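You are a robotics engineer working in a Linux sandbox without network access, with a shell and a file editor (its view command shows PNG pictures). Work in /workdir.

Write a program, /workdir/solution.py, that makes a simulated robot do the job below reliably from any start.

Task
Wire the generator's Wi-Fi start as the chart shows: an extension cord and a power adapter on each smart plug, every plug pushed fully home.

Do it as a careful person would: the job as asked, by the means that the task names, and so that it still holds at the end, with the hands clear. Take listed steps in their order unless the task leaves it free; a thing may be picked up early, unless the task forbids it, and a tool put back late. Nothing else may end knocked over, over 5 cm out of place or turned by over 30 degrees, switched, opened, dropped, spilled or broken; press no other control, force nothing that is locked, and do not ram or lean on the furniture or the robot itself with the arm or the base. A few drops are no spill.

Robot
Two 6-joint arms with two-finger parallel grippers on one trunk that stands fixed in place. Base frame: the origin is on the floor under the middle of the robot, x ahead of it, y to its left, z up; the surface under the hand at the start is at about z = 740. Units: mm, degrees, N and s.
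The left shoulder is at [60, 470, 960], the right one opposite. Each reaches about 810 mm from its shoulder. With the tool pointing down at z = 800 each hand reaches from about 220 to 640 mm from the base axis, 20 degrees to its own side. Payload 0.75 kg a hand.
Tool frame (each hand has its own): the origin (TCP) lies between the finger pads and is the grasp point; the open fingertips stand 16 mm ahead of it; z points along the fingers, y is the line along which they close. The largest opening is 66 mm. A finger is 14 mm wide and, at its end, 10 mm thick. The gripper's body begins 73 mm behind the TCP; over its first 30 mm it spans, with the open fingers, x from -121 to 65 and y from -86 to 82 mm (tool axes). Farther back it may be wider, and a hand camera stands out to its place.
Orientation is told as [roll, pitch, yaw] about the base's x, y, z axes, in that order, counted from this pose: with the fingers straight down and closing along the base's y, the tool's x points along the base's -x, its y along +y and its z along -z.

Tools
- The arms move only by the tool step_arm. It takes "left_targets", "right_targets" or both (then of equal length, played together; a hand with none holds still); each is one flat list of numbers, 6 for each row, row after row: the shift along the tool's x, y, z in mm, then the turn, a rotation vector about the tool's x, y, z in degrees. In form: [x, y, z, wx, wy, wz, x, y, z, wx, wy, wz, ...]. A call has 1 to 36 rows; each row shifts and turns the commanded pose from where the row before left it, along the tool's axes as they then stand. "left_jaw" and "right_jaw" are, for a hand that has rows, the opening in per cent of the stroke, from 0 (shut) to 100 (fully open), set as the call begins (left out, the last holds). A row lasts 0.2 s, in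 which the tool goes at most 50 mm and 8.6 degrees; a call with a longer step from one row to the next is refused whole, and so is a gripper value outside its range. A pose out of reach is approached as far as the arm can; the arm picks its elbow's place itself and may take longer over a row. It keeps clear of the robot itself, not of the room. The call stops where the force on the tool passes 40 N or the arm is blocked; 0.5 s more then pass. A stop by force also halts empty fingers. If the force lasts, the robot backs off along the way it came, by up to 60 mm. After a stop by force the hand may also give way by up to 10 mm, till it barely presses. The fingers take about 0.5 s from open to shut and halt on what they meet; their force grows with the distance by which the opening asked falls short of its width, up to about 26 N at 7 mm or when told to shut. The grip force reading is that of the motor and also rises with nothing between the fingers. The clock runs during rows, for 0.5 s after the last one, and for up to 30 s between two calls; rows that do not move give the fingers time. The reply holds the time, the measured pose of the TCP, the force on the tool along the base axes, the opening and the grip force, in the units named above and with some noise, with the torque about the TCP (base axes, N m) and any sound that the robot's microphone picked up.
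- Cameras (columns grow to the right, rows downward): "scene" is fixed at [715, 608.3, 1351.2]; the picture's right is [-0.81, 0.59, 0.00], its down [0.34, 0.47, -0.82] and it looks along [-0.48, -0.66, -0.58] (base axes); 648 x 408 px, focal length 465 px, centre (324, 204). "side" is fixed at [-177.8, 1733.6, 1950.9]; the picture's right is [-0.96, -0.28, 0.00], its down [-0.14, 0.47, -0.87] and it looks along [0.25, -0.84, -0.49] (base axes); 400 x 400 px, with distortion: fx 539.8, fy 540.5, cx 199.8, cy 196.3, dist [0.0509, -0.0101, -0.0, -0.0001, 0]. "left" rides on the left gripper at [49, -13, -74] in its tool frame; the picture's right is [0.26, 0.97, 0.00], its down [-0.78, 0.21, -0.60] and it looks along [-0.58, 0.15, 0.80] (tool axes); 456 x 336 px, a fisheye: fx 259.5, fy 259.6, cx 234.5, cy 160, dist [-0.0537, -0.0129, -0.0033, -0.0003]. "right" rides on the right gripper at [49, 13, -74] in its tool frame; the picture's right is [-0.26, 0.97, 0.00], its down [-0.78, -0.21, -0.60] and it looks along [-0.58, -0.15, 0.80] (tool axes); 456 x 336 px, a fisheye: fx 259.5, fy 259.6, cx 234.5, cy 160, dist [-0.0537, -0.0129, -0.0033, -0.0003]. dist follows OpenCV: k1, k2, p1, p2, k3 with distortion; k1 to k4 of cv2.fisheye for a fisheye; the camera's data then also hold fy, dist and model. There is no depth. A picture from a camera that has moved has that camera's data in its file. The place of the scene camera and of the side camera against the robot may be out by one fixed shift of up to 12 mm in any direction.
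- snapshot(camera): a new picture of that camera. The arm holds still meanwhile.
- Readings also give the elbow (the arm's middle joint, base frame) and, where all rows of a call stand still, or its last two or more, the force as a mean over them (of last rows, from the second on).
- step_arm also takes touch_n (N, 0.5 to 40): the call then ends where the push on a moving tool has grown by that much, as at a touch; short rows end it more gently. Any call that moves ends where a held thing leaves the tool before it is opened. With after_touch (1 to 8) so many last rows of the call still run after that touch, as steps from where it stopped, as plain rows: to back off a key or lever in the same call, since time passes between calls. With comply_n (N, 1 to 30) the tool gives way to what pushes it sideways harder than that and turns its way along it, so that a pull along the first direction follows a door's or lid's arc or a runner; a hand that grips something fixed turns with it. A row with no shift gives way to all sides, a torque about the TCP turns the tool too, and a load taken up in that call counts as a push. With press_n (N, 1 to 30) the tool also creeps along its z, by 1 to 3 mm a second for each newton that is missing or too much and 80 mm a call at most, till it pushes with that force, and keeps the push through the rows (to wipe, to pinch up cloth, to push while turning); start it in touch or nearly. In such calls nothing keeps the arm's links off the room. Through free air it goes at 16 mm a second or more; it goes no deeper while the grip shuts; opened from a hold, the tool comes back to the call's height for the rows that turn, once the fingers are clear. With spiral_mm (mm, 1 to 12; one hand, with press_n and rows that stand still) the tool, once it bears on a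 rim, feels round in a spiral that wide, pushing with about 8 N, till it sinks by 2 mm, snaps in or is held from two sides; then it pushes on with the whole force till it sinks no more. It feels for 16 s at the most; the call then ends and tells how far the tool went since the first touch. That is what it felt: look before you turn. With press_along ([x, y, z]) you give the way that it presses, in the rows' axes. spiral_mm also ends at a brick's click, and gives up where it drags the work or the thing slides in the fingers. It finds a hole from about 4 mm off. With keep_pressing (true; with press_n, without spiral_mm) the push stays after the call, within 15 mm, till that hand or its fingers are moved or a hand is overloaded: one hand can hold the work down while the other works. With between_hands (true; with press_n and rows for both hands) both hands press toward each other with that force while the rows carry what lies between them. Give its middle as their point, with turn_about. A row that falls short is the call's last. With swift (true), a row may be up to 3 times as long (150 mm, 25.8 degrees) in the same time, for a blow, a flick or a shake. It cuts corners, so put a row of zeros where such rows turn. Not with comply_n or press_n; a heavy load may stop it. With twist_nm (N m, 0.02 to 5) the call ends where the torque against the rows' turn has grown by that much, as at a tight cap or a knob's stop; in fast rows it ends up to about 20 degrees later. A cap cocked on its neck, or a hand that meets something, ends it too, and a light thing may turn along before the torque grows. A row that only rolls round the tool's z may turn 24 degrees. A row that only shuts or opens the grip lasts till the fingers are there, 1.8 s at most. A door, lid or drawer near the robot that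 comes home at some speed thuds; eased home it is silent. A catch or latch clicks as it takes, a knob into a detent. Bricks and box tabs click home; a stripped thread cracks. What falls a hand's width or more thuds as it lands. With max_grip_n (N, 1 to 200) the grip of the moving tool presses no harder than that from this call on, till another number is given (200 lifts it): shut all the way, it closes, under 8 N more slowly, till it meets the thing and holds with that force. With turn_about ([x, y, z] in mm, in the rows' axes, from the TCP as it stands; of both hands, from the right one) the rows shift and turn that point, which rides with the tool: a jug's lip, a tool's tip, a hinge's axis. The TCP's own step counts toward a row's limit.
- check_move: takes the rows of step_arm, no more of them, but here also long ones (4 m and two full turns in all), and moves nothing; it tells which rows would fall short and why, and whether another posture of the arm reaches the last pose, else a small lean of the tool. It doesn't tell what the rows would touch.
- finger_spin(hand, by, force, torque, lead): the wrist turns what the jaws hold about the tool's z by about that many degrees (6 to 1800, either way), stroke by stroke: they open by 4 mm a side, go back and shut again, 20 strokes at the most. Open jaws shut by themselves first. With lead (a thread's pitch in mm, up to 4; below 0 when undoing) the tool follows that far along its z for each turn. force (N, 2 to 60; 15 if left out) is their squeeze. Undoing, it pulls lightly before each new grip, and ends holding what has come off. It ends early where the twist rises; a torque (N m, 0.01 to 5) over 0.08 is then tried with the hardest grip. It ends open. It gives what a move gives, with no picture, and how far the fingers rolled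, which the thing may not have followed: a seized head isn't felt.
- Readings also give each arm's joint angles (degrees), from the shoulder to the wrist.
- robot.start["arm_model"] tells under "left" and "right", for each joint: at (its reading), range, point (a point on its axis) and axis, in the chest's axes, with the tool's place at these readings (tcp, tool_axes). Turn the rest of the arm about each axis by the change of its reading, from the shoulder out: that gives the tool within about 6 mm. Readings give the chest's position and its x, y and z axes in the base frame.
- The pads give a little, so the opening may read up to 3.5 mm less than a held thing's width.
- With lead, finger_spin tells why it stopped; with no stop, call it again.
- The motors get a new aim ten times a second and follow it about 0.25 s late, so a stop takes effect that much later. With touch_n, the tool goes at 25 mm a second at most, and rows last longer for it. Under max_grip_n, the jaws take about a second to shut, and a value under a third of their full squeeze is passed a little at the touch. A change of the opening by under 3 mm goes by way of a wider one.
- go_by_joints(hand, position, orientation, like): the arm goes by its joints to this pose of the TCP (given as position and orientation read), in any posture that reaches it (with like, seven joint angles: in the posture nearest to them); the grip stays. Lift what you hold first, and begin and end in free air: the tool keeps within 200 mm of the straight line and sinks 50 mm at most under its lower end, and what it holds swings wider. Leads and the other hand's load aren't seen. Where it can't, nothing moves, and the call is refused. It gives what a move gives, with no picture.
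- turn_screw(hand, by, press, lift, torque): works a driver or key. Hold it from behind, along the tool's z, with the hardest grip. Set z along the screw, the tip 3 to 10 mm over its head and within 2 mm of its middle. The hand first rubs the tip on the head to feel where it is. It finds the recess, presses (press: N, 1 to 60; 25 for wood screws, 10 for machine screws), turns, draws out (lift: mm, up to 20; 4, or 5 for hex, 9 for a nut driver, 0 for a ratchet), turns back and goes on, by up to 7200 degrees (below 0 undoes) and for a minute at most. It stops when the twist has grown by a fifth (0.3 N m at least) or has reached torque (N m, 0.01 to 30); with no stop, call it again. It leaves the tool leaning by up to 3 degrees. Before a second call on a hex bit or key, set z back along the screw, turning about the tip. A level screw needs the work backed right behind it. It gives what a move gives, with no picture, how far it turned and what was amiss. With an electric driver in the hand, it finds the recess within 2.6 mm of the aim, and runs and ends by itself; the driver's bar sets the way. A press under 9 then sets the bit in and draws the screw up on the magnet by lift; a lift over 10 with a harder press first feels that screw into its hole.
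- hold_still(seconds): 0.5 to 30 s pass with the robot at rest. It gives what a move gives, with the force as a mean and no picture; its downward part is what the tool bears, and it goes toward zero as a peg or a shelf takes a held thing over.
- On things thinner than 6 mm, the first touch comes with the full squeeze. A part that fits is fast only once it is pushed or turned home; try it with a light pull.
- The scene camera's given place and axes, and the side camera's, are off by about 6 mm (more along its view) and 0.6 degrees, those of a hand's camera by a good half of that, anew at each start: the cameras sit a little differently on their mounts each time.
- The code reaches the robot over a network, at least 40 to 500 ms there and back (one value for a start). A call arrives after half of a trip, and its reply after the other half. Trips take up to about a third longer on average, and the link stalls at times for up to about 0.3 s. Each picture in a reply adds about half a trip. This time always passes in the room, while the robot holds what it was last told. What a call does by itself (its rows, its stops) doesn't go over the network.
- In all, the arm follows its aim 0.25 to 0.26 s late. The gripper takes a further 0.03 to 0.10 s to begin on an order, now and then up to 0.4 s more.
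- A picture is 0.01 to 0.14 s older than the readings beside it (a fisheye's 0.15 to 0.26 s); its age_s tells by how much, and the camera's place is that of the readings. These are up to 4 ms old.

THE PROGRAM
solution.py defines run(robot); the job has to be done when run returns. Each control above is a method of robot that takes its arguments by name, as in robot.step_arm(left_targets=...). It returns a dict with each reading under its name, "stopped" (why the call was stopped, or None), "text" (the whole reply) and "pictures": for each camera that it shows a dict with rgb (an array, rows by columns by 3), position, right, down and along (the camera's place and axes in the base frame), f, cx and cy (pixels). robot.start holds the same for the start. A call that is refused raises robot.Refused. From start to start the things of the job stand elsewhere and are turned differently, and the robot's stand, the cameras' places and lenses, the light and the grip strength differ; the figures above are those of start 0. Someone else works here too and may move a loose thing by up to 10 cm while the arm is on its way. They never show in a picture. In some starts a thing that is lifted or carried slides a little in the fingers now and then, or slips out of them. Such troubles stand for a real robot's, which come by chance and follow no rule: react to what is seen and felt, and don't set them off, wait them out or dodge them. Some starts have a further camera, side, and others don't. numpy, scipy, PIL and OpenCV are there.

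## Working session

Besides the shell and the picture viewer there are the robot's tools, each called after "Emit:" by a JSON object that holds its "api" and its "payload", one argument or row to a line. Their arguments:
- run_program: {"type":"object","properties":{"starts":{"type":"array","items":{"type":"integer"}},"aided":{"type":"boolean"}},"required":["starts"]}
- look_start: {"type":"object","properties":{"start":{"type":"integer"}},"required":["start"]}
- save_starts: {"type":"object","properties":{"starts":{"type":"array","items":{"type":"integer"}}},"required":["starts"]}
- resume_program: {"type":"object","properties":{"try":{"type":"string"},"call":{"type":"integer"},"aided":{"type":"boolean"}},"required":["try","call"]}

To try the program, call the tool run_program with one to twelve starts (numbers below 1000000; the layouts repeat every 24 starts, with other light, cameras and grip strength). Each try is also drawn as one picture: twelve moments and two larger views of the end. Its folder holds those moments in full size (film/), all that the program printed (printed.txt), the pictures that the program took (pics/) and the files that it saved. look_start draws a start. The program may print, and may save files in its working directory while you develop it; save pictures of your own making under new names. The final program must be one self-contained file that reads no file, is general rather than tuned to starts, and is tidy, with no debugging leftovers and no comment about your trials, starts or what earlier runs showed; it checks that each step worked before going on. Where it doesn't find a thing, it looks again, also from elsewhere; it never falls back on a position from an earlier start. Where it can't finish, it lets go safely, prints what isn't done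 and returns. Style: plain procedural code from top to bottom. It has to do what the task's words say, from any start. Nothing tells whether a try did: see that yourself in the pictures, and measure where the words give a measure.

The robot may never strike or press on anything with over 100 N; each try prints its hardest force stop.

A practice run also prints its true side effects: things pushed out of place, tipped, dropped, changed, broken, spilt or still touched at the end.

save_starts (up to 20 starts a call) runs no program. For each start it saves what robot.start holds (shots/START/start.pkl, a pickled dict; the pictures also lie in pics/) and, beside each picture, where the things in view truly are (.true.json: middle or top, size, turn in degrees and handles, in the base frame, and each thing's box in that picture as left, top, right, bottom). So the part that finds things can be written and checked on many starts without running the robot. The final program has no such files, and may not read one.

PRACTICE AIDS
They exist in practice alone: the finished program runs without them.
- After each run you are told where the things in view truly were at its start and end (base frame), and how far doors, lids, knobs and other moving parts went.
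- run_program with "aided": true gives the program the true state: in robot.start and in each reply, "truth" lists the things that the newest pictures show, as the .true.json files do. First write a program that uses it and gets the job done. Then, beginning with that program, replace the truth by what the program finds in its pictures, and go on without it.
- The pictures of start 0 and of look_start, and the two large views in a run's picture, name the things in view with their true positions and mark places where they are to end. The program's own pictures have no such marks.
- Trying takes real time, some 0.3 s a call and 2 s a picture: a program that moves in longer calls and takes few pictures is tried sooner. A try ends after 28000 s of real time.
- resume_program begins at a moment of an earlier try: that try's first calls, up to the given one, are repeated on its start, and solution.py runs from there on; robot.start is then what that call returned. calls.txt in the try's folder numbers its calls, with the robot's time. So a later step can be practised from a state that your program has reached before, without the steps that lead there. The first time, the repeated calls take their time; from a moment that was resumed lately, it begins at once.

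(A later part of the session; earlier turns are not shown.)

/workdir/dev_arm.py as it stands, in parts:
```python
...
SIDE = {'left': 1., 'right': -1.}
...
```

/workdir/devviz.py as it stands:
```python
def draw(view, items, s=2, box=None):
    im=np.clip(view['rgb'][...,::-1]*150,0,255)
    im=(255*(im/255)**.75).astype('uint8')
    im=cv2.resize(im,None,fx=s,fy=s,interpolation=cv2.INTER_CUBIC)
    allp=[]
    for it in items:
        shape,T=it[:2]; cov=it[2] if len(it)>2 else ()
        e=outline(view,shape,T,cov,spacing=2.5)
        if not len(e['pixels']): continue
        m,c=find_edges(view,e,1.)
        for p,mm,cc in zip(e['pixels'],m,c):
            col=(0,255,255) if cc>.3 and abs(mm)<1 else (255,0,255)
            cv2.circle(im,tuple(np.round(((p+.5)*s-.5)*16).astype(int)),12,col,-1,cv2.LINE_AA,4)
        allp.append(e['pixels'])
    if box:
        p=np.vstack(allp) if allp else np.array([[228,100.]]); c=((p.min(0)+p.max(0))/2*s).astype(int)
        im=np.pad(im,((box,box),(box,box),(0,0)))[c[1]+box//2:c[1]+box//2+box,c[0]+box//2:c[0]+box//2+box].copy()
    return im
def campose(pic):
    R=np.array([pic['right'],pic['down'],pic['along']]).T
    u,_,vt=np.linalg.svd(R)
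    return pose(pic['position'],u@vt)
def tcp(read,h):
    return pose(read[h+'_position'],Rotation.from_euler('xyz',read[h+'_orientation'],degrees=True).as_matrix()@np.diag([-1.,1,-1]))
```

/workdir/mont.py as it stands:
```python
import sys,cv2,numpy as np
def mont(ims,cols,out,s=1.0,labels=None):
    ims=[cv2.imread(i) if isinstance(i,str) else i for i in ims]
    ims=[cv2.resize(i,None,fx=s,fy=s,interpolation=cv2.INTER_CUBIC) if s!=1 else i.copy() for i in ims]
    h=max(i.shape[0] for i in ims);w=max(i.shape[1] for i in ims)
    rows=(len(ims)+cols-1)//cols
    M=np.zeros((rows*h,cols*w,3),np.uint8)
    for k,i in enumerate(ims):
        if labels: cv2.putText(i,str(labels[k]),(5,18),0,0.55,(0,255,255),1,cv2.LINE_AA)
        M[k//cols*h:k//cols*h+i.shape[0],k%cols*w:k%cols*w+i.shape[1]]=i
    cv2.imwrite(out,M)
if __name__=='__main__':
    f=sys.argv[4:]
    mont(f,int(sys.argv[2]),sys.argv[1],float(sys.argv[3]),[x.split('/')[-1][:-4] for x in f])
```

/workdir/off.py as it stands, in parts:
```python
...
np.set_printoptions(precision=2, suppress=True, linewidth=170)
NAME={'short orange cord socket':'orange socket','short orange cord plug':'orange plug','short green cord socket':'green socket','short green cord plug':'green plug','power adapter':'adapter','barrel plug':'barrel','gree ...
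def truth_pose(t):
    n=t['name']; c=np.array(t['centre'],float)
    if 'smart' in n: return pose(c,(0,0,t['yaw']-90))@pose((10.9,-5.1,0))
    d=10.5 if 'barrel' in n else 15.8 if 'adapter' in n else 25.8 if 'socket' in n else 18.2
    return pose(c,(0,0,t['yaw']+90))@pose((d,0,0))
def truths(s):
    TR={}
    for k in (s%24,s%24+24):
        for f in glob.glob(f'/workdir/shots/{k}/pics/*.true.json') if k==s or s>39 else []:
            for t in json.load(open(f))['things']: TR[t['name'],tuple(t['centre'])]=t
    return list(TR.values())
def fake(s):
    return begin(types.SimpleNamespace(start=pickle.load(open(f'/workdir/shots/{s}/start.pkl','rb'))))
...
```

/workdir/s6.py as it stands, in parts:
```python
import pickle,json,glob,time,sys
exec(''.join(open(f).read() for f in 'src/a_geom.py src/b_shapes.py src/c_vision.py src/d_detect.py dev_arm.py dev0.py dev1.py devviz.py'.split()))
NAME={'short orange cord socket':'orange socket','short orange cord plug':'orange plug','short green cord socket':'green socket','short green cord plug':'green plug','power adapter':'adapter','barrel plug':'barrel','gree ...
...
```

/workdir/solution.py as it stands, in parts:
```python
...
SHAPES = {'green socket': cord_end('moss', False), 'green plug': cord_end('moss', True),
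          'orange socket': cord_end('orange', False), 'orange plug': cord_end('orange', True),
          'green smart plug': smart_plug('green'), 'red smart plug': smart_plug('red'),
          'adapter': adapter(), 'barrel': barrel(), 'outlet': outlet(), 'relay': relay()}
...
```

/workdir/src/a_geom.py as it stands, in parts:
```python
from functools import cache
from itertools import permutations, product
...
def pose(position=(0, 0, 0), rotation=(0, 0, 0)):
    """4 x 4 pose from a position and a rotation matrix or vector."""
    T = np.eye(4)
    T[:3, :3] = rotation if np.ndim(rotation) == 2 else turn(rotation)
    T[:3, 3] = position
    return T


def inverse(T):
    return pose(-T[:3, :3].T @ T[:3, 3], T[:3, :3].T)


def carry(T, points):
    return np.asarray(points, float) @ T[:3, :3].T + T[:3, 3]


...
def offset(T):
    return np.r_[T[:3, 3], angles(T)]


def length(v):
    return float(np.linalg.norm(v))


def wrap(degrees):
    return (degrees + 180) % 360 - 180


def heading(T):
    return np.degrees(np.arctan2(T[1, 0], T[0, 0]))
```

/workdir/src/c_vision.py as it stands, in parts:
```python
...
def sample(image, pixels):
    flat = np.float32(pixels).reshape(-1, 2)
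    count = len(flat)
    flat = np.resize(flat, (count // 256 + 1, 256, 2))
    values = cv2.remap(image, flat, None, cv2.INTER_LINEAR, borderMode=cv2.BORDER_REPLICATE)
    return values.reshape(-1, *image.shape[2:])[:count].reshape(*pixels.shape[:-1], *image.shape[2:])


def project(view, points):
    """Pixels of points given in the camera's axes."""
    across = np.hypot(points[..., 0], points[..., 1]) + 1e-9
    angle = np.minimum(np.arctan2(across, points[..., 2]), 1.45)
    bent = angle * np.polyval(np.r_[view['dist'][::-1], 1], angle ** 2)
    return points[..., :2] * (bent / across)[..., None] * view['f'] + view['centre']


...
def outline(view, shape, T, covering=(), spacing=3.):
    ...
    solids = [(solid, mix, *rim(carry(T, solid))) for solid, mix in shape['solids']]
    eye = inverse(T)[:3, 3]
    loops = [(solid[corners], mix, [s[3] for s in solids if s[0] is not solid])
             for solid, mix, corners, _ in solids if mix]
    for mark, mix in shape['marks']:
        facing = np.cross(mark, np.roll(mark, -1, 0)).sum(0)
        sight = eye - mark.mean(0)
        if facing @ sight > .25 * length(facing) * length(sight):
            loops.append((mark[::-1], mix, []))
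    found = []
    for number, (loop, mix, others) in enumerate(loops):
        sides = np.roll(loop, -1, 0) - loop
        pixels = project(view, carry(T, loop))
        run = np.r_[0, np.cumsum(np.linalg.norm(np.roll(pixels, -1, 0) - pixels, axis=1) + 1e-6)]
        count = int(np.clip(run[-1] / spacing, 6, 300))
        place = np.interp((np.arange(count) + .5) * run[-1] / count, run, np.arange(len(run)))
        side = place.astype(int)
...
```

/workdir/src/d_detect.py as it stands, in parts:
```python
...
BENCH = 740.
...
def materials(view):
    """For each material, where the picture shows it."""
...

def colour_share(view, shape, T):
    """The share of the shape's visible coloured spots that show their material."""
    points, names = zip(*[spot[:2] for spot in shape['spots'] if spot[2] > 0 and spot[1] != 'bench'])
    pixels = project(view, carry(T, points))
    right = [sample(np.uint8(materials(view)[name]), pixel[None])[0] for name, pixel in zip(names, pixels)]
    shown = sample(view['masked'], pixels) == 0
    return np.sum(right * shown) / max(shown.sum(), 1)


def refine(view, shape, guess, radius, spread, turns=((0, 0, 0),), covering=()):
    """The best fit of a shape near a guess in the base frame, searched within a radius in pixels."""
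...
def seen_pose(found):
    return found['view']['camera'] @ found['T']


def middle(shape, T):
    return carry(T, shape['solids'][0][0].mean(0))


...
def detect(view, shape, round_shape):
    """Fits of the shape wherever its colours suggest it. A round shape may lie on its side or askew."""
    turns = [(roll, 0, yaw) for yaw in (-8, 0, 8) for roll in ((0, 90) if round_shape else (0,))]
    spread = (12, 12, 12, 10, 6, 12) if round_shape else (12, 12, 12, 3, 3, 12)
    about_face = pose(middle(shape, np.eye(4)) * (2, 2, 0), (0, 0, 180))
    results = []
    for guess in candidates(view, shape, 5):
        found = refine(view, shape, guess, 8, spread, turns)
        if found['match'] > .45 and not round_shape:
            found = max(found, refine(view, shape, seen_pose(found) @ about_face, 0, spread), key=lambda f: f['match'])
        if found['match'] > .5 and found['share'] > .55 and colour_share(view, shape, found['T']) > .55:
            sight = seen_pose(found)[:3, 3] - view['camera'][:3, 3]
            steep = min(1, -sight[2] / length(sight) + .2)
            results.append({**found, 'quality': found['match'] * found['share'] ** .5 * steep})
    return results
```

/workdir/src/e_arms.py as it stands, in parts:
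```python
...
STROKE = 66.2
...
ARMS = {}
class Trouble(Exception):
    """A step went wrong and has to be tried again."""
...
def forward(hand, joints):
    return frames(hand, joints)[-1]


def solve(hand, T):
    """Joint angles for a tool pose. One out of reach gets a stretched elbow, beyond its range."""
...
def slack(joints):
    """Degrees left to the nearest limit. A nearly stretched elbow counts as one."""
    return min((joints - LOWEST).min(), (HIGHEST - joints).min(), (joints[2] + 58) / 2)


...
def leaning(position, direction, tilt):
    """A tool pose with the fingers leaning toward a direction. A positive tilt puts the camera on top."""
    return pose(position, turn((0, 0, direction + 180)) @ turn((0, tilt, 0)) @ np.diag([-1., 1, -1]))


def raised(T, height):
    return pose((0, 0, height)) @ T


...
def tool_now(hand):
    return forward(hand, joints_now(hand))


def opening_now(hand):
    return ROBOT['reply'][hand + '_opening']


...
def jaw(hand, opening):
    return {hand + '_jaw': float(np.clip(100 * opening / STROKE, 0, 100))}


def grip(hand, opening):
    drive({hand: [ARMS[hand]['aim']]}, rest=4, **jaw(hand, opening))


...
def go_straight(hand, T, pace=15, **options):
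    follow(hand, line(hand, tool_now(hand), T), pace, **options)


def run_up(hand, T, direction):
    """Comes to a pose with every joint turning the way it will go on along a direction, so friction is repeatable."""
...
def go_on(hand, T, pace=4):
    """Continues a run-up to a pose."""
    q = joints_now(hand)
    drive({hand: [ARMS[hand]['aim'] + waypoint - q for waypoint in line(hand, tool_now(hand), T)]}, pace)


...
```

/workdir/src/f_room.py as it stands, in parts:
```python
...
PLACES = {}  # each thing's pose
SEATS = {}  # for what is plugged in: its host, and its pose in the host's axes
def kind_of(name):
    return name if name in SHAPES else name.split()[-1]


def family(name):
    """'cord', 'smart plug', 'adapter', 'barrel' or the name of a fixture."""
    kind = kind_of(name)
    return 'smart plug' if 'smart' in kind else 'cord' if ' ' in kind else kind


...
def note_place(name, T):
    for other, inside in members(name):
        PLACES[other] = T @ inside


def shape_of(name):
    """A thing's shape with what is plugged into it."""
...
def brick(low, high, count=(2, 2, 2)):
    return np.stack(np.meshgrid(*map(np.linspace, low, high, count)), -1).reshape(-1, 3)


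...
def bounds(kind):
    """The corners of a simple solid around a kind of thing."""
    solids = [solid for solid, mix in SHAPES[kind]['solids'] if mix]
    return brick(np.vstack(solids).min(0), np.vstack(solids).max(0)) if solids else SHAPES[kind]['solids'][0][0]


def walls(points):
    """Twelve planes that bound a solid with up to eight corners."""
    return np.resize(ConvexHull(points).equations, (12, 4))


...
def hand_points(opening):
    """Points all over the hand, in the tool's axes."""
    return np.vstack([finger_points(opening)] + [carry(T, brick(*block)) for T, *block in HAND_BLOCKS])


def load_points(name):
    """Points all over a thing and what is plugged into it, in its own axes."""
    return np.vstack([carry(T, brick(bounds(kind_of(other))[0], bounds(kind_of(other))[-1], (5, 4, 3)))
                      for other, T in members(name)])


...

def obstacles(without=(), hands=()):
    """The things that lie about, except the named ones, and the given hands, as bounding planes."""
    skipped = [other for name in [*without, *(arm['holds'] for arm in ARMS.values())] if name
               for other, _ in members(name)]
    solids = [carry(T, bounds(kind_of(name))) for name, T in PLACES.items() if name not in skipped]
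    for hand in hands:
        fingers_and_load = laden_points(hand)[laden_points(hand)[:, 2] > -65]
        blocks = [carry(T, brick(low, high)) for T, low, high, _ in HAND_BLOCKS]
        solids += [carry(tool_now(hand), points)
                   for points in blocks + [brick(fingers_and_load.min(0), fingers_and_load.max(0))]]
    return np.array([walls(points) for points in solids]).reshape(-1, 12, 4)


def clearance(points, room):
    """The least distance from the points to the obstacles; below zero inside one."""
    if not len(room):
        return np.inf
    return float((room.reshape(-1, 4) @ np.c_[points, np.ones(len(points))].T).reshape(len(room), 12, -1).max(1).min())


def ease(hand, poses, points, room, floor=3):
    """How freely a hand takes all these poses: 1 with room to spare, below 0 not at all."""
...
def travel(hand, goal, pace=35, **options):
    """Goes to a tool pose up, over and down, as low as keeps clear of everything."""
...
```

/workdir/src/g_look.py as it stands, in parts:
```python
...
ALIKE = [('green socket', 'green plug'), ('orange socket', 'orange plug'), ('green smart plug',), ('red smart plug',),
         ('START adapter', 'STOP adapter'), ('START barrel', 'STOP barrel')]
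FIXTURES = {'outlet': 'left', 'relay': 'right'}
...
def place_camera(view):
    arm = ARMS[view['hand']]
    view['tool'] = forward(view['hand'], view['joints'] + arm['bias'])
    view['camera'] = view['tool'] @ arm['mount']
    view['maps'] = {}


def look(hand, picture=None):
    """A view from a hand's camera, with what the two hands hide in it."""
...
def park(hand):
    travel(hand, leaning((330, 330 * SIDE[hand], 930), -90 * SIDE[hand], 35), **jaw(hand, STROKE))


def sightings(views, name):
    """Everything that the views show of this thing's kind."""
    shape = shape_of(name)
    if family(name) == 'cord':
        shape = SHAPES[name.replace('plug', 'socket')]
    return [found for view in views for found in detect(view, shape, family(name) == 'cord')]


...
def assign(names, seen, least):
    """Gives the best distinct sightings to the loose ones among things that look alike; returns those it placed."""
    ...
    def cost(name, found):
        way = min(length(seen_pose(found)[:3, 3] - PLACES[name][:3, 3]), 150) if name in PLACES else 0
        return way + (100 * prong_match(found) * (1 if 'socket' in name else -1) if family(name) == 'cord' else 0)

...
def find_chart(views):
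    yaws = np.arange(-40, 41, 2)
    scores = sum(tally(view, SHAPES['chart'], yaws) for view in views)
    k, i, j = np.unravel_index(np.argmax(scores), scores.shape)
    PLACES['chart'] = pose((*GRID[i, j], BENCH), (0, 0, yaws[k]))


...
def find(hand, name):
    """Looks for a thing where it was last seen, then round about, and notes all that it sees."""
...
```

```bash
cd /workdir && cat > s10.py <<'E'
exec(open('off.py').read())
F=pickle.load(open('fits0.pkl','rb')); OUT={}
for s in range(int(sys.argv[1]),24,2):
    views=fake(s)
    for v in views:
        h=v['hand']; D=[o for o in F if o['s']==s and o['h']==h and o['m']>.7 and o['sh']>.7 and abs(o['t']['tilt']-90)<5]
        def res(p): return np.r_[np.ravel([(carry(forward(h,v['joints']+p)@ARMS[h]['mount']@o['T'],(-15,0,0))-carry(o['W'],(-15,0,0)))*[1,1,.3] for o in D]),p/BIAS_SPREAD]
        ARMS[h]['bias']=least_squares(res,np.zeros(6),loss='soft_l1').x; place_camera(v)
    find_chart(views)
    for n in FIXTURES:
        assign((n,),sightings(views,n),.3)
        if n in PLACES: PLACES[n]=pose((*PLACES[n][:2,3],BENCH+SHAPES[n]['rest']),(0,0,heading(PLACES[n])))
    T=truths(s); k={}
    for t in sorted(T,key=lambda t:t['centre'][0]):
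        if t['name'] in NAME:
            n=NAME[t['name']]; W=truth_pose(t)
            if n in('adapter','barrel'): n=('STOP ' if 'START '+n in PLACES else 'START ')+n
            if family(n)=='cord':
                c=np.array(t['centre'],float)
                if s==10 and 'green' in n: W=pose(c,(0,0,-112 if 'socket' in n else -132))@pose((22,0,0),(90,0,0))
                elif abs(wrap(heading(W)+90))>80: W=pose(c,(0,0,heading(W)+180))@pose((25.8 if 'socket' in n else 18.2,0,0))
            PLACES[n]=W
        if 'chart' in t['name']: PLACES['chart']=pose(t['centre'][:2]+[740],(0,0,t['yaw']+90))@pose((-96,0,0))
    OUT[s]=(dict(PLACES),[t['corners'] for t in T if 'corners' in t]); print(s,len(PLACES),*[(n,PLACES[n][:2,3].round().tolist(),round(heading(PLACES[n]))) for n in ('outlet','relay','chart') if n in PLACES])
pickle.dump(OUT,open(f'lay{sys.argv[1]}.pkl','wb'))
E
export OMP_NUM_THREADS=1; python3 s10.py 0 > /tmp/a & python3 s10.py 1 > /tmp/b; wait; sort -n /tmp/a /tmp/b | tr -d "'(),[]" | sed 's/\.0//g'
cat >> off.py <<'E'
def layouts(): return {**pickle.load(open('/workdir/lay0.pkl','rb')),**pickle.load(open('/workdir/lay1.pkl','rb'))}
def topview(P,sc=.42,extra=()):
    im=np.full((int(620*sc),int(1050*sc),3),235,np.uint8); px=lambda p:np.int32(np.c_[(500-p[:,1])*sc,(800-p[:,0])*sc])
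    for n,T in P.items():
        col=(0,140,255) if 'orange' in n else (0,0,255) if 'red' in n else (0,140,0) if 'green' in n else (0,0,0) if ' ' in n else (150,150,150)
        for sol,m in SHAPES[kind_of(n)]['solids']: cv2.fillConvexPoly(im,cv2.convexHull(px(carry(T,sol))),col)
    for pts,col in extra:
        for p in px(pts): cv2.circle(im,tuple(p),1,col,-1)
    cv2.rectangle(im,(0,0),im.shape[1::-1],(0,0,0)); return im
E
python3 - <<'E'
exec(open('/workdir/off.py').read())
L=layouts(); mont([topview(L[s][0]) for s in range(24)],4,'/workdir/v/a.png',1,list(range(24)))
E
```

```text
0 13 outlet 547 202 0 relay 549 -323 0 chart 614 -14 -5
1 13 outlet 597 249 0 relay 603 -272 0 chart 669 -54 16
2 13 outlet 595 197 -1 relay 603 -322 1 chart 651 -108 14
3 13 outlet 601 252 1 relay 602 -270 1 chart 714 -81 2
4 13 outlet 599 201 1 relay 602 -321 1 chart 738 -111 -2
5 13 outlet 599 201 0 relay 602 -320 1 chart 675 -84 10
6 13 outlet 598 202 1 relay 604 -320 1 chart 696 -48 -4
7 13 outlet 547 151 1 relay 550 -372 0 chart 657 -132 -6
8 13 outlet 597 249 0 relay 602 -275 0 chart 729 -60 -4
9 13 outlet 545 150 1 relay 552 -371 0 chart 657 -165 2
10 13 outlet 594 251 2 relay 602 -270 1 chart 637 44 -12
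11 13 outlet 598 202 1 relay 603 -319 0 chart 645 -112 4
12 12 relay 550 -273 0 chart 654 -36 4
13 13 outlet 599 253 1 relay 603 -273 0 chart 696 12 6
14 12 relay 602 -272 0 chart 676 9 -3
15 13 outlet 600 250 0 relay 601 -272 0 chart 624 -75 14
16 13 outlet 599 250 0 relay 600 -273 0 chart 684 45 -10
17 13 outlet 597 251 1 relay 601 -273 0 chart 678 -33 4
18 13 outlet 602 203 1 relay 603 -321 0 chart 663 -8 -17
19 13 outlet 597 250 0 relay 602 -271 0 chart 705 -48 6
20 13 outlet 601 253 1 relay 599 -277 -2 chart 693 -30 8
21 13 outlet 598 199 0 relay 601 -322 1 chart 705 -3 -6
22 13 outlet 599 250 0 relay 604 -270 0 chart 648 -39 2
23 12 relay 553 -273 0 chart 615 43 -12
```

View /workdir/v/a.png

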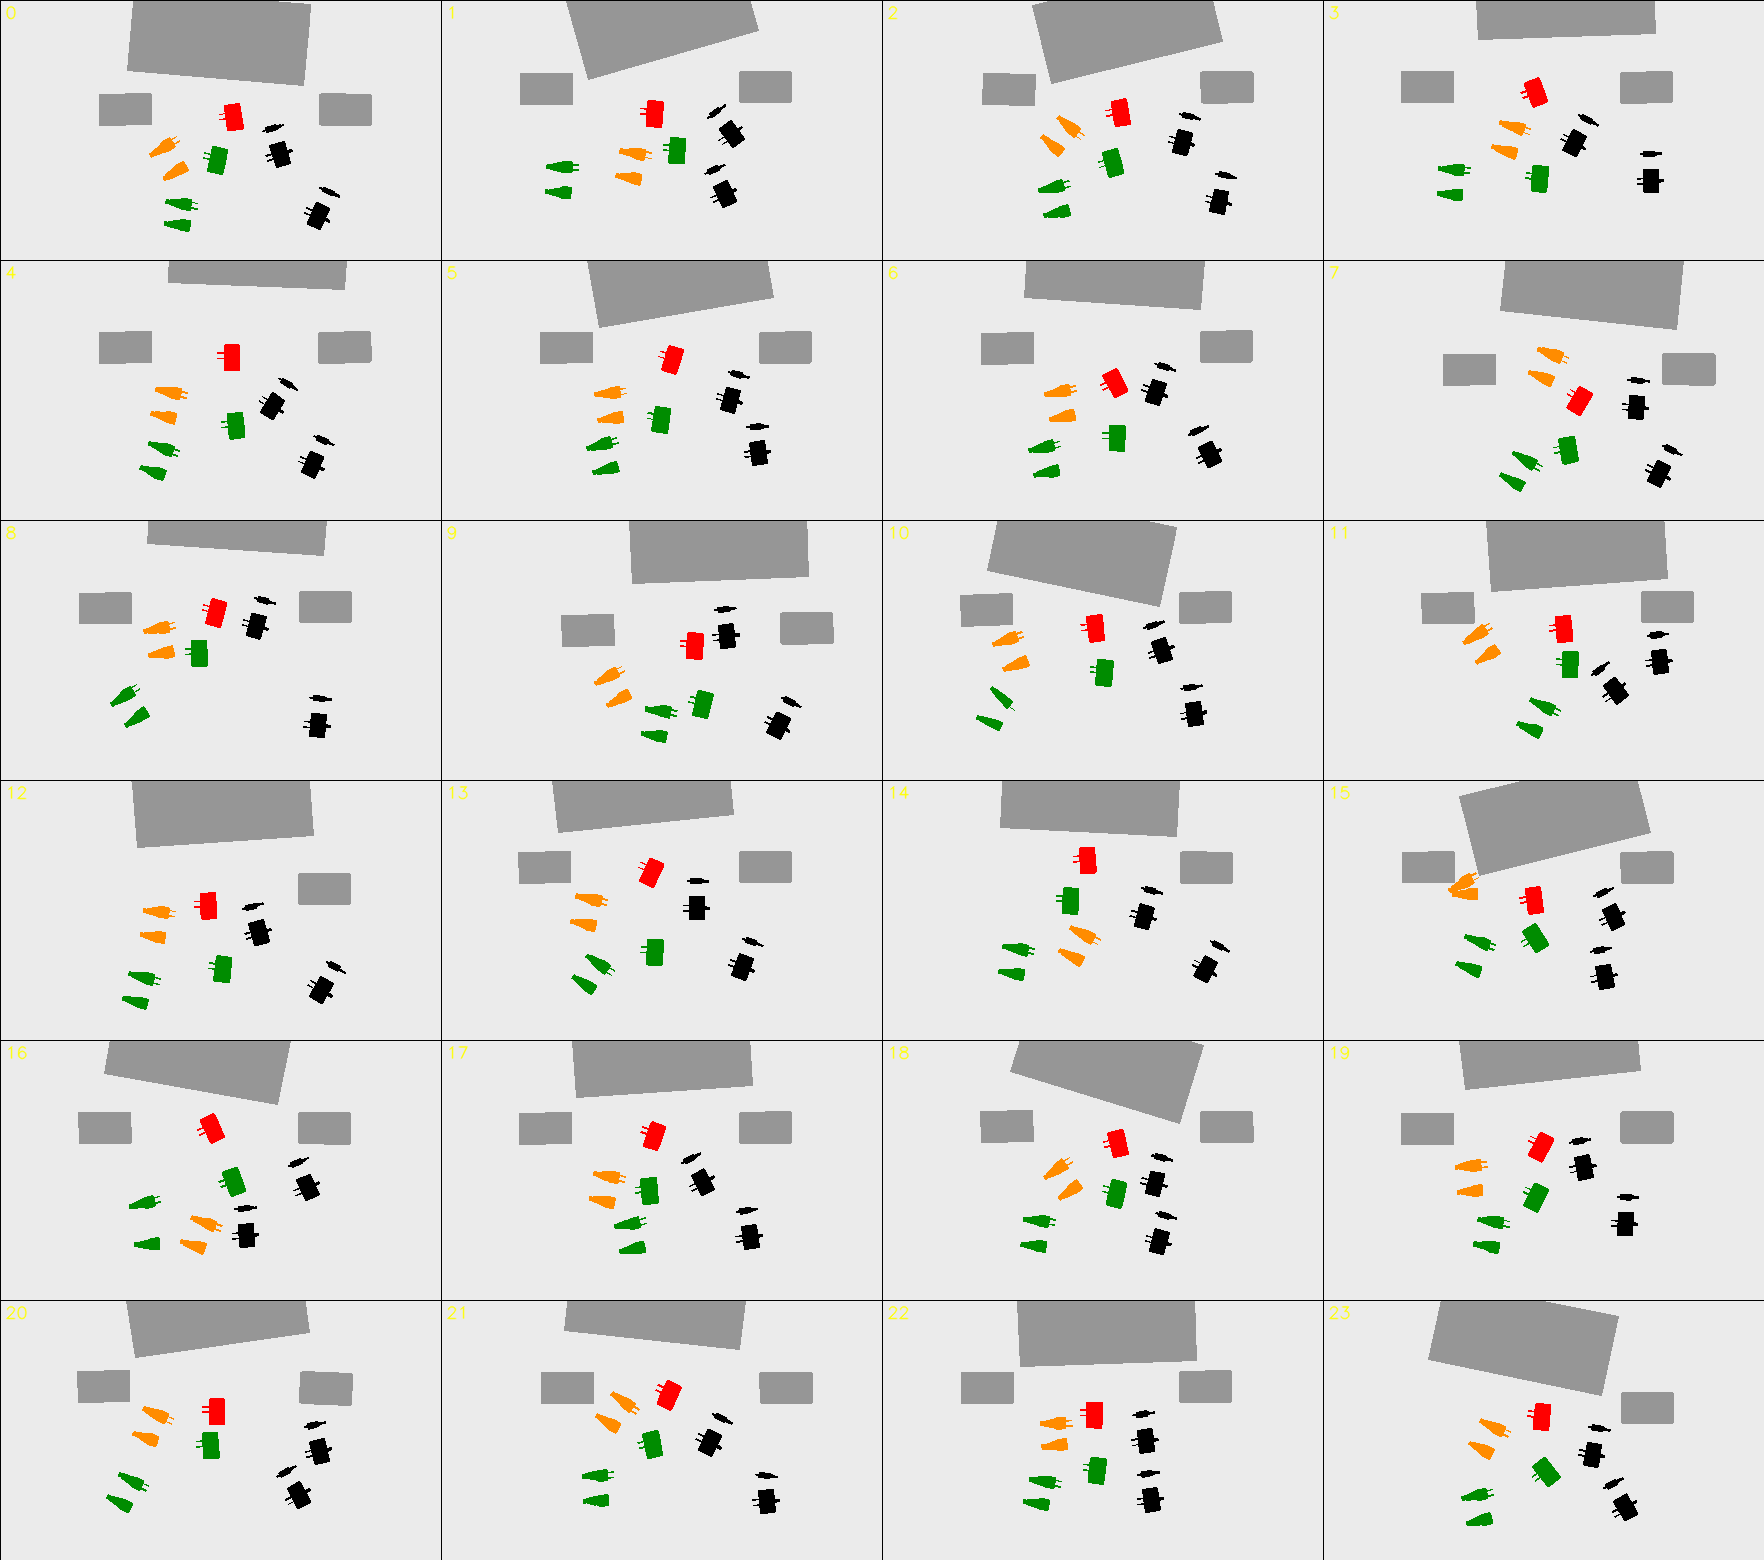

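```bash
cd /workdir && cat > src/h_handle.py <<'E'


# ---------------------------------------------------------------- picking up and putting down
# A grasp is (swing, tilt): the way the fingers lean, counted from the thing's x axis, and how far.

# For each family: where the pads go (x, y), its width there, and the opening to come down with.
HOLDS = {'cord': (-14, 0, 26.6, 38), 'barrel': (-12, 0, 12.6, 26),
         'smart plug': (-18.5, 5.1, 61.7, STROKE), 'adapter': (-18, 0, 55.4, STROKE)}


def grasp_pose(name, T, grasp):
    """The tool's pose for a grasp on a thing that lies at T, with the fingertips just clear of the bench."""
    swing, tilt = grasp
    up = T[:3, 2] * np.sign(T[2, 2]) if family(name) in ('smart plug', 'adapter') else np.array((0, 0, 1.))
    side = np.cross(up, T[:3, 0]) / length(np.cross(up, T[:3, 0]))
    frame = pose(carry(T, (*HOLDS[family(name)][:2], 0)), np.c_[T[:3, 0], side, np.cross(T[:3, 0], side)])
    rest = SHAPES[kind_of(name)]['rest']
    reach = rest - 1 - rest / 8 - 7 * abs(np.sin(np.radians(tilt)))
    return frame @ leaning((0, 0, 0), swing, tilt) @ pose((0, 0, reach / np.cos(np.radians(tilt)) - 16))


def hover_pose(T, height):
    """A pose back from a grasp, from which the camera still sees the thing."""
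    way = (0, 0, 1) - T[:3, 2] * (1 - np.clip(-T[2, 0] * -2, 0, 1))
    return pose(way / length(way) * height) @ T


def working_grasps(name, facing):
    """The grasps that leave a thing's mating face free and in the camera's sight, each with its cost."""
    swings = (0, 6, -6, 12, -12) if family(name) in ('cord', 'barrel') else (0,)
    tilts = {35: 0, 32: .1, 39: .1, 44: .3, 29: .4}
    return [((facing + swing, tilt), abs(swing) / 30 + cost) for swing in swings for tilt, cost in tilts.items()]


def carrying_grasps(name):
    """The grasps that serve just to move a thing, each with its cost."""
    return [((facing, tilt), abs(tilt) / 150) for facing in (0, 180) for tilt in (0, 12, -12, 24, -24, 35, -35, 45)]


def grasp_ease(hand, name, T, grasp, room):
    goal = grasp_pose(name, T, grasp)
    return ease(hand, [goal, hover_pose(goal, 40)], hand_points(HOLDS[family(name)][3]), room, floor=-5)


def rank_grasps(hand, name, T, grasps, room):
    """The grasps that are possible, the best first, each with its merit."""
    rated = [(grasp_ease(hand, name, T, grasp, room), cost, grasp) for grasp, cost in grasps]
    return sorted(((free - cost, grasp) for free, cost, grasp in rated if free > 0), reverse=True)
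E
cat > s11.py <<'E'
exec(open('off.py').read())
L=layouts(); fake(0)
for s in range(24):
    PLACES.clear(); PLACES.update(L[s][0]); PLACES.setdefault('outlet',pose((0,522,.7))@PLACES['relay']); row=[]
    for n,h in (('START barrel','right'),('STOP barrel','right'),('START adapter','right'),('STOP adapter','right'),('green smart plug','right'),('red smart plug','right'),('green socket','left'),('orange socket','left'),('green plug','left'),('orange plug','left')):
        room=obstacles([n]); R=rank_grasps(h,n,PLACES[n],working_grasps(n,0),room)
        if R and R[0][0]>.55: continue
        T=grasp_pose(n,PLACES[n],(0,35)); q=solve(h,T); why='q%s c%.0f'%(q[2:].round().astype(int).tolist(),clearance(carry(T,hand_points(HOLDS[family(n)][3])),room))
        if R: row.append('%s %.2f%s'%(n,*R[0]))
        else:
            F=[(round(r[0],2),hh,r[1]) for hh in SIDE for r in rank_grasps(hh,n,PLACES[n],carrying_grasps(n),room)[:1]]
            row.append('**%s %s fetch %s'%(n,why,max(F) if F else 'NONE'))
    print(s,'; '.join(row).replace('np.float64',''))
E
time python3 s11.py
```

```text
0 START barrel 0.43(6, 35); STOP barrel -0.11(0, 29); STOP adapter 0.40(0, 32); green socket 0.06(0, 32); orange socket -0.05(-12, 35); green plug 0.24(0, 35); orange plug 0.46(-12, 35)
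1 START barrel 0.14(0, 35); STOP barrel -0.16(0, 29); STOP adapter 0.11(0, 29); **red smart plug q[-43, 35, 50, 111] c0 fetch NONE
2 START barrel 0.50(6, 35); STOP barrel 0.21(0, 35); red smart plug 0.44(0, 35); green socket 0.42(0, 44); orange socket 0.50(12, 32); orange plug -0.65(12, 29)
3 START barrel 0.46(6, 35); STOP adapter 0.38(0, 32); **red smart plug q[-79, 35, 81, 97] c31 fetch NONE; orange plug 0.44(0, 35)
4 START barrel 0.44(6, 39); STOP barrel 0.51(6, 35); STOP adapter 0.12(0, 39); green smart plug 0.40(0, 35); red smart plug -0.26(0, 44)
5 START barrel 0.45(6, 35); STOP barrel 0.01(0, 35); red smart plug 0.43(0, 32); green socket 0.35(0, 44); orange socket 0.36(0, 32)
6 START barrel 0.24(12, 39); STOP barrel 0.45(6, 35); **red smart plug q[-54, 36, 75, 84] c4 fetch ((0.04), 'left', (180, 35)); green socket 0.40(0, 39)
7 START barrel 0.51(6, 35); STOP barrel -0.11(0, 29); STOP adapter 0.54(0, 32); red smart plug 0.25(0, 32); **orange socket q[-79, -34, 78, -101] c-8 fetch (0.7, 'right', (180, 24)); **orange plug q[-79, -34, 79, -101] c8 fetch ((0.44), 'right', (180, 35))
8 START barrel 0.44(6, 39); STOP barrel -0.11(0, 29); green smart plug 0.24(0, 32); red smart plug -0.22(0, 44); green socket 0.27(0, 44); green plug 0.47(-12, 39)
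9 START barrel 0.42(6, 35); STOP barrel -0.06(6, 35); STOP adapter 0.11(0, 29); red smart plug 0.37(0, 32); orange socket -0.06(-12, 32); orange plug 0.45(-12, 35)
10 START barrel 0.53(6, 35); STOP barrel -0.53(-12, 29); STOP adapter 0.11(0, 29); **red smart plug q[-68, 33, 66, 109] c15 fetch NONE; orange plug -0.28(6, 39)
11 START barrel 0.17(6, 32); **STOP barrel q[-4, 44, 56, 63] c-6 fetch NONE; START adapter 0.48(0, 32); red smart plug 0.21(0, 35); orange socket 0.39(0, 32); **orange plug q[-2, -46, 20, -114] c-2 fetch NONE
12 START barrel 0.51(6, 35); STOP barrel -0.11(0, 29); STOP adapter 0.29(0, 32); red smart plug 0.43(0, 35); orange plug -0.04(12, 32)
13 START barrel 0.53(6, 35); STOP barrel -0.11(0, 29); **red smart plug q[-55, 22, 45, 141] c0 fetch NONE; orange plug -0.05(12, 32)
14 START barrel 0.51(6, 35); STOP barrel 0.33(6, 35); **green smart plug q[-69, 29, 59, 124] c7 fetch ((0.55), 'left', (180, 24)); **red smart plug q[-79, 32, 71, 114] c11 fetch NONE; orange plug 0.22(0, 32)
15 START barrel 0.33(0, 35); STOP barrel -0.11(0, 29); STOP adapter 0.11(0, 32); **green smart plug q[-35, 39, 65, 80] c-2 fetch (0.84, 'left', (0, -24)); red smart plug 0.01(0, 35); **orange socket q[-14, -45, 48, -83] c-9 fetch NONE; **orange plug q[-6, -47, 27, -105] c-13 fetch NONE
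16 START barrel 0.14(0, 32); **STOP barrel q[-16, 39, 65, 63] c-8 fetch (0.67, 'right', (180, 0)); **red smart plug q[-79, 35, 83, 95] c-2 fetch NONE
17 START barrel 0.44(6, 39); STOP barrel -0.16(0, 29); STOP adapter 0.52(0, 32); red smart plug 0.05(0, 39); green socket 0.25(0, 44)
18 START barrel 0.44(6, 39); STOP barrel 0.49(6, 35); **red smart plug q[-60, 36, 70, 96] c11 fetch NONE; orange socket 0.20(0, 32)
19 START barrel 0.50(6, 35); STOP barrel -0.11(0, 29); green smart plug 0.55(0, 29); red smart plug 0.43(0, 32); orange plug 0.48(0, 35)
20 START barrel 0.47(0, 39); STOP barrel 0.06(0, 35); **green smart plug q[-22, 42, 42, 100] c-4 fetch (-0.08, 'left', (180, 24)); red smart plug 0.00(0, 39); orange plug -0.08(0, 29)
21 START barrel 0.11(12, 35); STOP barrel 0.48(6, 35); START adapter 0.50(0, 32); STOP adapter 0.55(0, 35); green smart plug 0.43(0, 32); red smart plug 0.55(0, 39); orange socket -0.08(0, 29); **orange plug q[-79, -35, 91, -83] c-8 fetch NONE
22 START barrel 0.44(6, 39); STOP barrel -0.11(0, 29); red smart plug 0.19(0, 35); green socket 0.47(12, 35); orange socket 0.32(6, 35); green plug 0.46(-12, 35); orange plug 0.32(-6, 35)
23 START barrel 0.44(6, 39); STOP barrel 0.33(0, 32); green socket 0.49(6, 44); orange socket 0.10(12, 29); orange plug -0.08(0, 29)
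real	0m7.102s
user	0m7.103s
sys	0m0.212s
```

```bash
cd /workdir && cat > src/h_handle.py <<'E'


# ---------------------------------------------------------------- picking up and putting down

# The fingers lean toward the thing's x axis turned by facing and swing; the pads meet it at point, where it is
# width across; the fingertips stay above the bench by clear.
Grasp = namedtuple('Grasp', 'point width facing swing tilt clear cost')
PADS = {'cord': ((-14, 0), 26.6, 2.), 'barrel': ((-12, 0), 12.6, 1.5),
        'smart plug': ((-18.5, 5.1), 61.7, 3.), 'adapter': ((-18, 0), 55.4, 3.)}


def working_grasps(name, facing=0):
    """The grasps that leave a thing's mating face free and in the camera's sight."""
    point, width, clear = PADS[family(name)]
    swings = (0, 5, -5, 10, -10) if width < 30 else (0,)
    return [Grasp(point, width, facing, swing, tilt, clear, abs(swing) / 25 + cost)
            for tilt, cost in {35: 0, 32: .15, 39: .15, 43: .4, 29.5: .45}.items() for swing in swings]


def carrying_grasps(name):
    """The grasps that serve just to move a thing: also by its tail, or across its faces beside the prongs."""
    point, width, clear = PADS[family(name)]
    holds = [(point, width, 0, clear, 0)] + {
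        'cord': [((-40, 0), 17, 0, 3, .3)], 'barrel': [],
        'smart plug': [((-18.5, 22), 37.1, 90, 9, .1), ((-18.5, -19), 37.1, 90, 9, .2)],
        'adapter': [((-18, y), 35.9, 90, 9, .2) for y in (-20, 20)]}[family(name)]
    return [Grasp(point, width, facing + flip, swing, tilt, clear, cost + abs(tilt) / 150 + abs(swing) / 40)
            for point, width, facing, clear, cost in holds for flip in (0, 180)
            for swing in ((0, 12, -12) if width < 40 else (0,)) for tilt in (0, 12, -12, 24, -24, 35, -35, -43, -50)]


def grasp_opening(grasp):
    return min(round(grasp.width + (20 if grasp.facing % 180 else 11) + abs(grasp.swing) / 4), STROKE)


def grasp_pose(name, T, grasp):
    """The tool's pose for a grasp on a thing that lies at T."""
    up = T[:3, 2] * np.sign(T[2, 2]) if family(name) in ('smart plug', 'adapter') else np.array((0, 0, 1.))
    side = np.cross(up, T[:3, 0]) / length(np.cross(up, T[:3, 0]))
    frame = pose(carry(T, (*grasp.point, 0)), np.c_[T[:3, 0], side, np.cross(T[:3, 0], side)])
    tilt = np.radians(grasp.tilt)
    reach = (SHAPES[kind_of(name)]['rest'] - grasp.clear - 7 * abs(np.sin(tilt))) / np.cos(tilt)
    return frame @ leaning((0, 0, 0), grasp.facing + grasp.swing, grasp.tilt) @ pose((0, 0, reach - 16))


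def downward(T):
    """The way to come down to a grasp so that the camera keeps the thing in sight."""
    way = T[:3, :3] @ (-.574, 0, .819) - (0, 0, 1)
    return way / length(way)


def hovering(T, height):
    return pose(-height * downward(T)) @ T


def grasp_ease(hand, name, T, grasp, room):
    goal = grasp_pose(name, T, grasp)
    return ease(hand, [goal, hovering(goal, 40)], hand_points(grasp_opening(grasp)), room, floor=-6)


def best_grasps(hands, name, grasps, room, least):
    """The hands and grasps that can take a thing where it lies with the least ease given, the best first."""
    rated = [(grasp_ease(hand, name, PLACES[name], grasp, room), hand, grasp) for hand in hands for grasp in grasps]
    return [choice[1:] for choice in sorted(rated, key=lambda choice: choice[2].cost - choice[0]) if choice[0] > least]


def places_near(name, T, turns):
    """Flat poses for a thing round about a pose, the nearest first."""
    shifts = np.arange(-200, 201, 25)
    centre = middle(SHAPES[kind_of(name)], np.eye(4)) * (1, 1, 0)
    x, y, _ = carry(T, centre)
    for dx, dy, yaw in sorted(product(shifts, shifts, turns), key=lambda c: np.hypot(c[0], c[1]) + abs(c[2])):
        if 280 < x + dx < 580 and -420 < y + dy < 330:
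            yield pose((x + dx, y + dy, BENCH + SHAPES[kind_of(name)]['rest']), (0, 0, heading(T) + yaw)) @ pose(-centre)


def free_place(hand, name, grasp, then=None):
    """The nearest place where a hand can lay a thing clear of others, and where another grasp can then take it."""
    room, body = obstacles([name]), load_points(name)
    start = solve(hand, grasp_pose(name, PLACES[name], grasp))
    turns = (0, 15, -15, 30, -30) + (() if family(name) == 'cord' else (60, -60, 90, -90, 135, -135, 180))
    for T in places_near(name, PLACES[name], turns):
        if ((not then or grasp_ease(then[0], name, T, then[1], room) > .55) and clearance(carry(T, body), room) > 10
                and grasp_ease(hand, name, T, grasp, room) > .15
                and abs(solve(hand, grasp_pose(name, T, grasp)) - start).max() < 200):
            return T
    return None


def sight(hand, name, radius, least):
    """Looks at a thing from close by and notes where it lies."""
    view, shape = look(hand), shape_of(name)
    round_shape = family(name) in ('cord', 'barrel')
    turns = [(roll, 0, yaw) for yaw in ((-8, 0, 8) if radius > 10 else (0,))
             for roll in ((0, 90) if family(name) == 'cord' and radius > 10 else (0,))]
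    found = refine(view, shape, PLACES[name], radius, (6, 6, 3, 8 if round_shape else 2, 3, 6), turns)
    if found['match'] < least or colour_share(view, shape, found['T']) < .5:
        raise Trouble(f'the {name} is not where it was')
    note_place(name, seen_pose(found))


def take(hand, name, grasp, working):
    """Comes down on a thing, guided by the camera, shuts the fingers and lifts it."""
    def goal():
        return grasp_pose(name, PLACES[name], grasp)

    over = 2 * SHAPES[kind_of(name)]['rest'] - grasp.clear + 4
    room_to_err = np.clip((grasp_opening(grasp) - grasp.width) / 6, .8, 2)
    travel(hand, hovering(goal(), over + 30), **jaw(hand, grasp_opening(grasp)))
    sight(hand, name, 30, .55 if working else .4)
    for _ in range(6):
        run_up(hand, hovering(goal(), over), downward(goal()))
        sight(hand, name, 6, .55 if working else .4)
        miss = offset(inverse(hovering(goal(), over)) @ tool_now(hand))
        if abs(miss[1]) < room_to_err and length(miss[:3]) < 3 and length(miss[3:]) < 3:
            break
    else:
        raise Trouble(f'the hand does not settle over the {name}')
    go_on(hand, goal(), 8)
    if length(tool_now(hand)[:3, 3] - goal()[:3, 3]) > 5:
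        raise Trouble(f'something is in the way at the {name}')
    grip(hand, 0)
    flat = pose((0, 0, 0), (0 if PLACES[name][2, 2] > 0 or family(name) != 'smart plug' else 180, 0, 0))
    inside = inverse(grasp_pose(name, flat, grasp._replace(swing=0))) @ flat
    if family(name) == 'cord' and working and 18 < opening_now(hand) < 23:
        inside = inside @ pose(rotation=(90, 0, 0))
    elif abs(opening_now(hand) - grasp.width + 1) > (3 if working else 7):
        raise Trouble(f'the fingers did not shut squarely on the {name}')
    ARMS[hand].update(holds=name, grasp=inside, hold=grasp._replace(swing=0))
    go_straight(hand, hovering(tool_now(hand), 30))


def held_pose(hand):
    return tool_now(hand) @ ARMS[hand]['grasp']


def check_grasp(hand):
    """Measures how the thing sits in the fingers, and that it still sits well."""
    arm = ARMS[hand]
    pivot = carry(inverse(arm['grasp']), (0, 0, 6))
    view = look(hand)
    fits = [refine(view, shape_of(arm['holds']), held_pose(hand) @ pose(pivot, pitch * arm['grasp'][1, :3])
                   @ pose(-pivot), 12, (4, 4, 4, 5, 5, 5)) for pitch in (0, -12, 12)]
    found = max(fits, key=lambda found: found['match'])
    if found['match'] < .55:
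        raise Trouble(f'the {arm["holds"]} is not seen in the fingers')
    arm['grasp'] = arm['mount'] @ found['T']
    pads = carry(inverse(arm['grasp']), (0, 0, 8))
    lean = np.degrees(np.arcsin(abs(arm['grasp'][2, 0])))
    if abs(pads[0] - arm['hold'].point[0]) > 7 or length(pads[1:] - (arm['hold'].point[1], 0)) > 9 or not 25 < lean < 52:
        raise Trouble(f'the {arm["holds"]} has shifted in the fingers')


def let_go(hand):
    """Opens the fingers and draws the hand back."""
    arm = ARMS[hand]
    if arm['holds'] and arm['holds'] not in SEATS:
        note_place(arm['holds'], held_pose(hand))
    arm['holds'] = None
    grip(hand, opening_now(hand) + 12)
    T = tool_now(hand)
    go_straight(hand, raised(T @ pose((0, 0, -25)), 25))


def put_down(hand, T):
    arm = ARMS[hand]
    goal = grasp_pose(arm['holds'], T, arm['hold'])
    travel(hand, hovering(goal, 25), pace=25)
    go_straight(hand, goal, pace=8)
    let_go(hand)


def fetch(hand, name, grasps, slack_mm):
    """Moves a thing, with either hand, to where the given hand can take it well; tells whether it could."""
    hands = [mover for mover in SIDE if not ARMS[mover]['holds']]
    room = obstacles([name], shrink=slack_mm)
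    for mover, grasp in best_grasps(hands, name, carrying_grasps(name), room, 0)[:12:2]:
        place = free_place(mover, name, grasp, (hand, grasps[0]))
        if place is not None:
            if mover != hand:
                park(hand)
                find(mover, name)
            take(mover, name, grasp, False)
            put_down(mover, place)
            if mover != hand:
                park(mover)
            return True
    return False


def within_reach(hand, name, facing=0):
    """Finds a thing and, if need be, moves it until a working grasp is possible; returns that grasp."""
    grasps = working_grasps(name, facing)
    for _ in range(4):
        find(hand, name)
        for slack_mm, least in ((0, .1), (8, 0)):
            choices = best_grasps([hand], name, grasps, obstacles([name], shrink=slack_mm), least)
            if choices:
                return choices[0][1]
            if fetch(hand, name, grasps, slack_mm):
                break
        else:
            break
    raise Trouble(f'the {name} is out of reach')


def pick(hand, name, facing=0):
    take(hand, name, within_reach(hand, name, facing), True)
    check_grasp(hand)
E
python3 - <<'E'
import re
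def sub(f,a,b):
    s=open(f).read(); assert a in s,(f,a); open(f,'w').write(s.replace(a,b))
sub('src/a_geom.py','from functools import cache','from collections import namedtuple\nfrom functools import cache')
sub('src/f_room.py','''def obstacles(without=(), hands=()):
    """The things that lie about, except the named ones, and the given hands, as bounding planes."""''','''def obstacles(without=(), hands=(), shrink=0):
    """The things that lie about, except the named ones, and the given hands, as bounding planes.
    Loose things may be shrunk, to let the fingers nudge them aside."""''')
sub('src/f_room.py','''    solids = [carry(T, bounds(kind_of(name))) for name, T in PLACES.items() if name not in skipped]
''','''    room = [walls(carry(T, bounds(kind_of(name)))) + (0, 0, 0, shrink * (' ' in name and name not in SEATS))
            for name, T in PLACES.items() if name not in skipped]
''')
sub('src/f_room.py','''        solids += [carry(tool_now(hand), points)
                   for points in blocks + [brick(fingers_and_load.min(0), fingers_and_load.max(0))]]
    return np.array([walls(points) for points in solids]).reshape(-1, 12, 4)''','''        room += [walls(carry(tool_now(hand), points))
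                 for points in blocks + [brick(fingers_and_load.min(0), fingers_and_load.max(0))]]
    return np.reshape(room, (-1, 12, 4))''')
sub('src/e_arms.py','(joints[2] + 58) / 2)','(joints[2] + 66) / 2)')
sub('src/c_vision.py',"loops.append((mark[::-1], mix, []))","loops.append((mark[::-1], mix, [s[3] for s in solids[1:]]))")
sub('src/d_detect.py','''def colour_share(view, shape, T):
    """The share of the shape's visible coloured spots that show their material."""
    points, names = zip(*[spot[:2] for spot in shape['spots'] if spot[2] > 0 and spot[1] != 'bench'])
    pixels = project(view, carry(T, points))
    right = [sample(np.uint8(materials(view)[name]), pixel[None])[0] for name, pixel in zip(names, pixels)]
    shown = sample(view['masked'], pixels) == 0
    return np.sum(right * shown) / max(shown.sum(), 1)
''','''def colour_share(view, shape, T, sign=1):
    """The share of the shape's visible spots of this sign that agree with the picture."""
    chosen = [spot for spot in shape['spots'] if spot[2] == sign and spot[1] != 'bench']
    pixels = project(view, carry(T, np.reshape([point for point, _, _ in chosen], (-1, 3))))
    cols, rows = np.clip(np.round(pixels).astype(int), 0, np.subtract(view['masked'].shape[::-1], 1)).T
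    agree = [materials(view)[material][row, col] == (sign > 0)
             for (_, material, _), row, col in zip(chosen, rows, cols) if not view['masked'][row, col]]
    return np.mean(agree) if agree else float(sign < 0)
''')
sub('src/d_detect.py',"""            results.append({**found, 'quality': found['match'] * found['share'] ** .5 * steep})""","""            apart = min(1, colour_share(view, shape, found['T'], -1) + .25)
            results.append({**found, 'quality': found['match'] * found['share'] ** .5 * steep * apart})""")
E
cat > s11.py <<'E'
exec(open('off.py').read())
L=layouts(); fake(0)
for s in range(24):
    PLACES.clear(); PLACES.update(L[s][0]); PLACES.setdefault('outlet',pose((0,522,.7))@PLACES['relay']); row=[]
    for n,h in (('START barrel','right'),('STOP barrel','right'),('green smart plug','right'),('green socket','left'),('START adapter','right'),('red smart plug','right'),('orange socket','left'),('STOP adapter','right'),('green plug','left'),('orange plug','left')):
        G=working_grasps(n); res='**NONE**'
        for sl,least in ((0,.1),(8,0)):
            room=obstacles([n],shrink=sl); R=best_grasps([h],n,G,room,least)
            if R: res='' if not sl else 'nudge'; break
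            for mover,g in best_grasps(SIDE,n,carrying_grasps(n),room,0)[:12:2]:
                P=free_place(mover,n,g,(h,G[0]))
                if P is not None: res='fetch%s %s %s %.2f by %d'%('*'*bool(sl),mover[0],(g.point[1],g.facing,g.swing,g.tilt),grasp_ease(mover,n,PLACES[n],g,room),length(P[:3,3]-PLACES[n][:3,3])); break
            else: continue
            break
        if res: row.append(n+' '+res)
        del PLACES[n]
    print(s,'; '.join(row))
E
time python3 s11.py
```

```text
0 
1 
2 orange plug fetch r (0, 0, 0, -35) 0.78 by 19
3 red smart plug fetch r (22, 90, 0, -35) 0.51 by 195
4 red smart plug fetch r (22, 90, 0, -43) 0.85 by 35
5 
6 red smart plug fetch r (-19, 90, 0, -24) 1.00 by 9
7 orange socket fetch r (0, 0, 0, -24) 0.83 by 43; orange plug fetch r (0, 0, 0, -43) 0.81 by 96
8 red smart plug fetch l (22, 90, 0, -50) 0.42 by 50
9 
10 red smart plug fetch r (22, 90, 0, -43) 0.73 by 55; orange plug fetch l (0, 0, 0, 35) 0.86 by 25
11 STOP barrel fetch* r (0, 0, 12, -50) 0.30 by 145; orange plug fetch l (0, 0, 0, 24) 0.75 by 28
12 
13 red smart plug fetch l (22, 90, 0, -43) 0.73 by 35
14 green smart plug fetch l (22, 90, 0, -24) 1.00 by 79; red smart plug fetch l (22, 90, -12, -50) 0.08 by 107
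15 green smart plug fetch l (5.1, 0, 0, -24) 1.00 by 25; orange socket **NONE**; orange plug **NONE**
16 STOP barrel fetch r (0, 0, 0, 0) 0.71 by 79; red smart plug fetch r (22, 90, 0, -43) 0.68 by 63
17 
18 red smart plug fetch r (22, 90, 0, -24) 1.00 by 20
19 
20 green smart plug fetch r (22, 90, 0, -24) 1.00 by 25
21 orange plug fetch r (0, 0, 0, -43) 0.06 by 43
22 
23 
real	0m10.990s
user	0m10.744s
sys	0m0.197s
```

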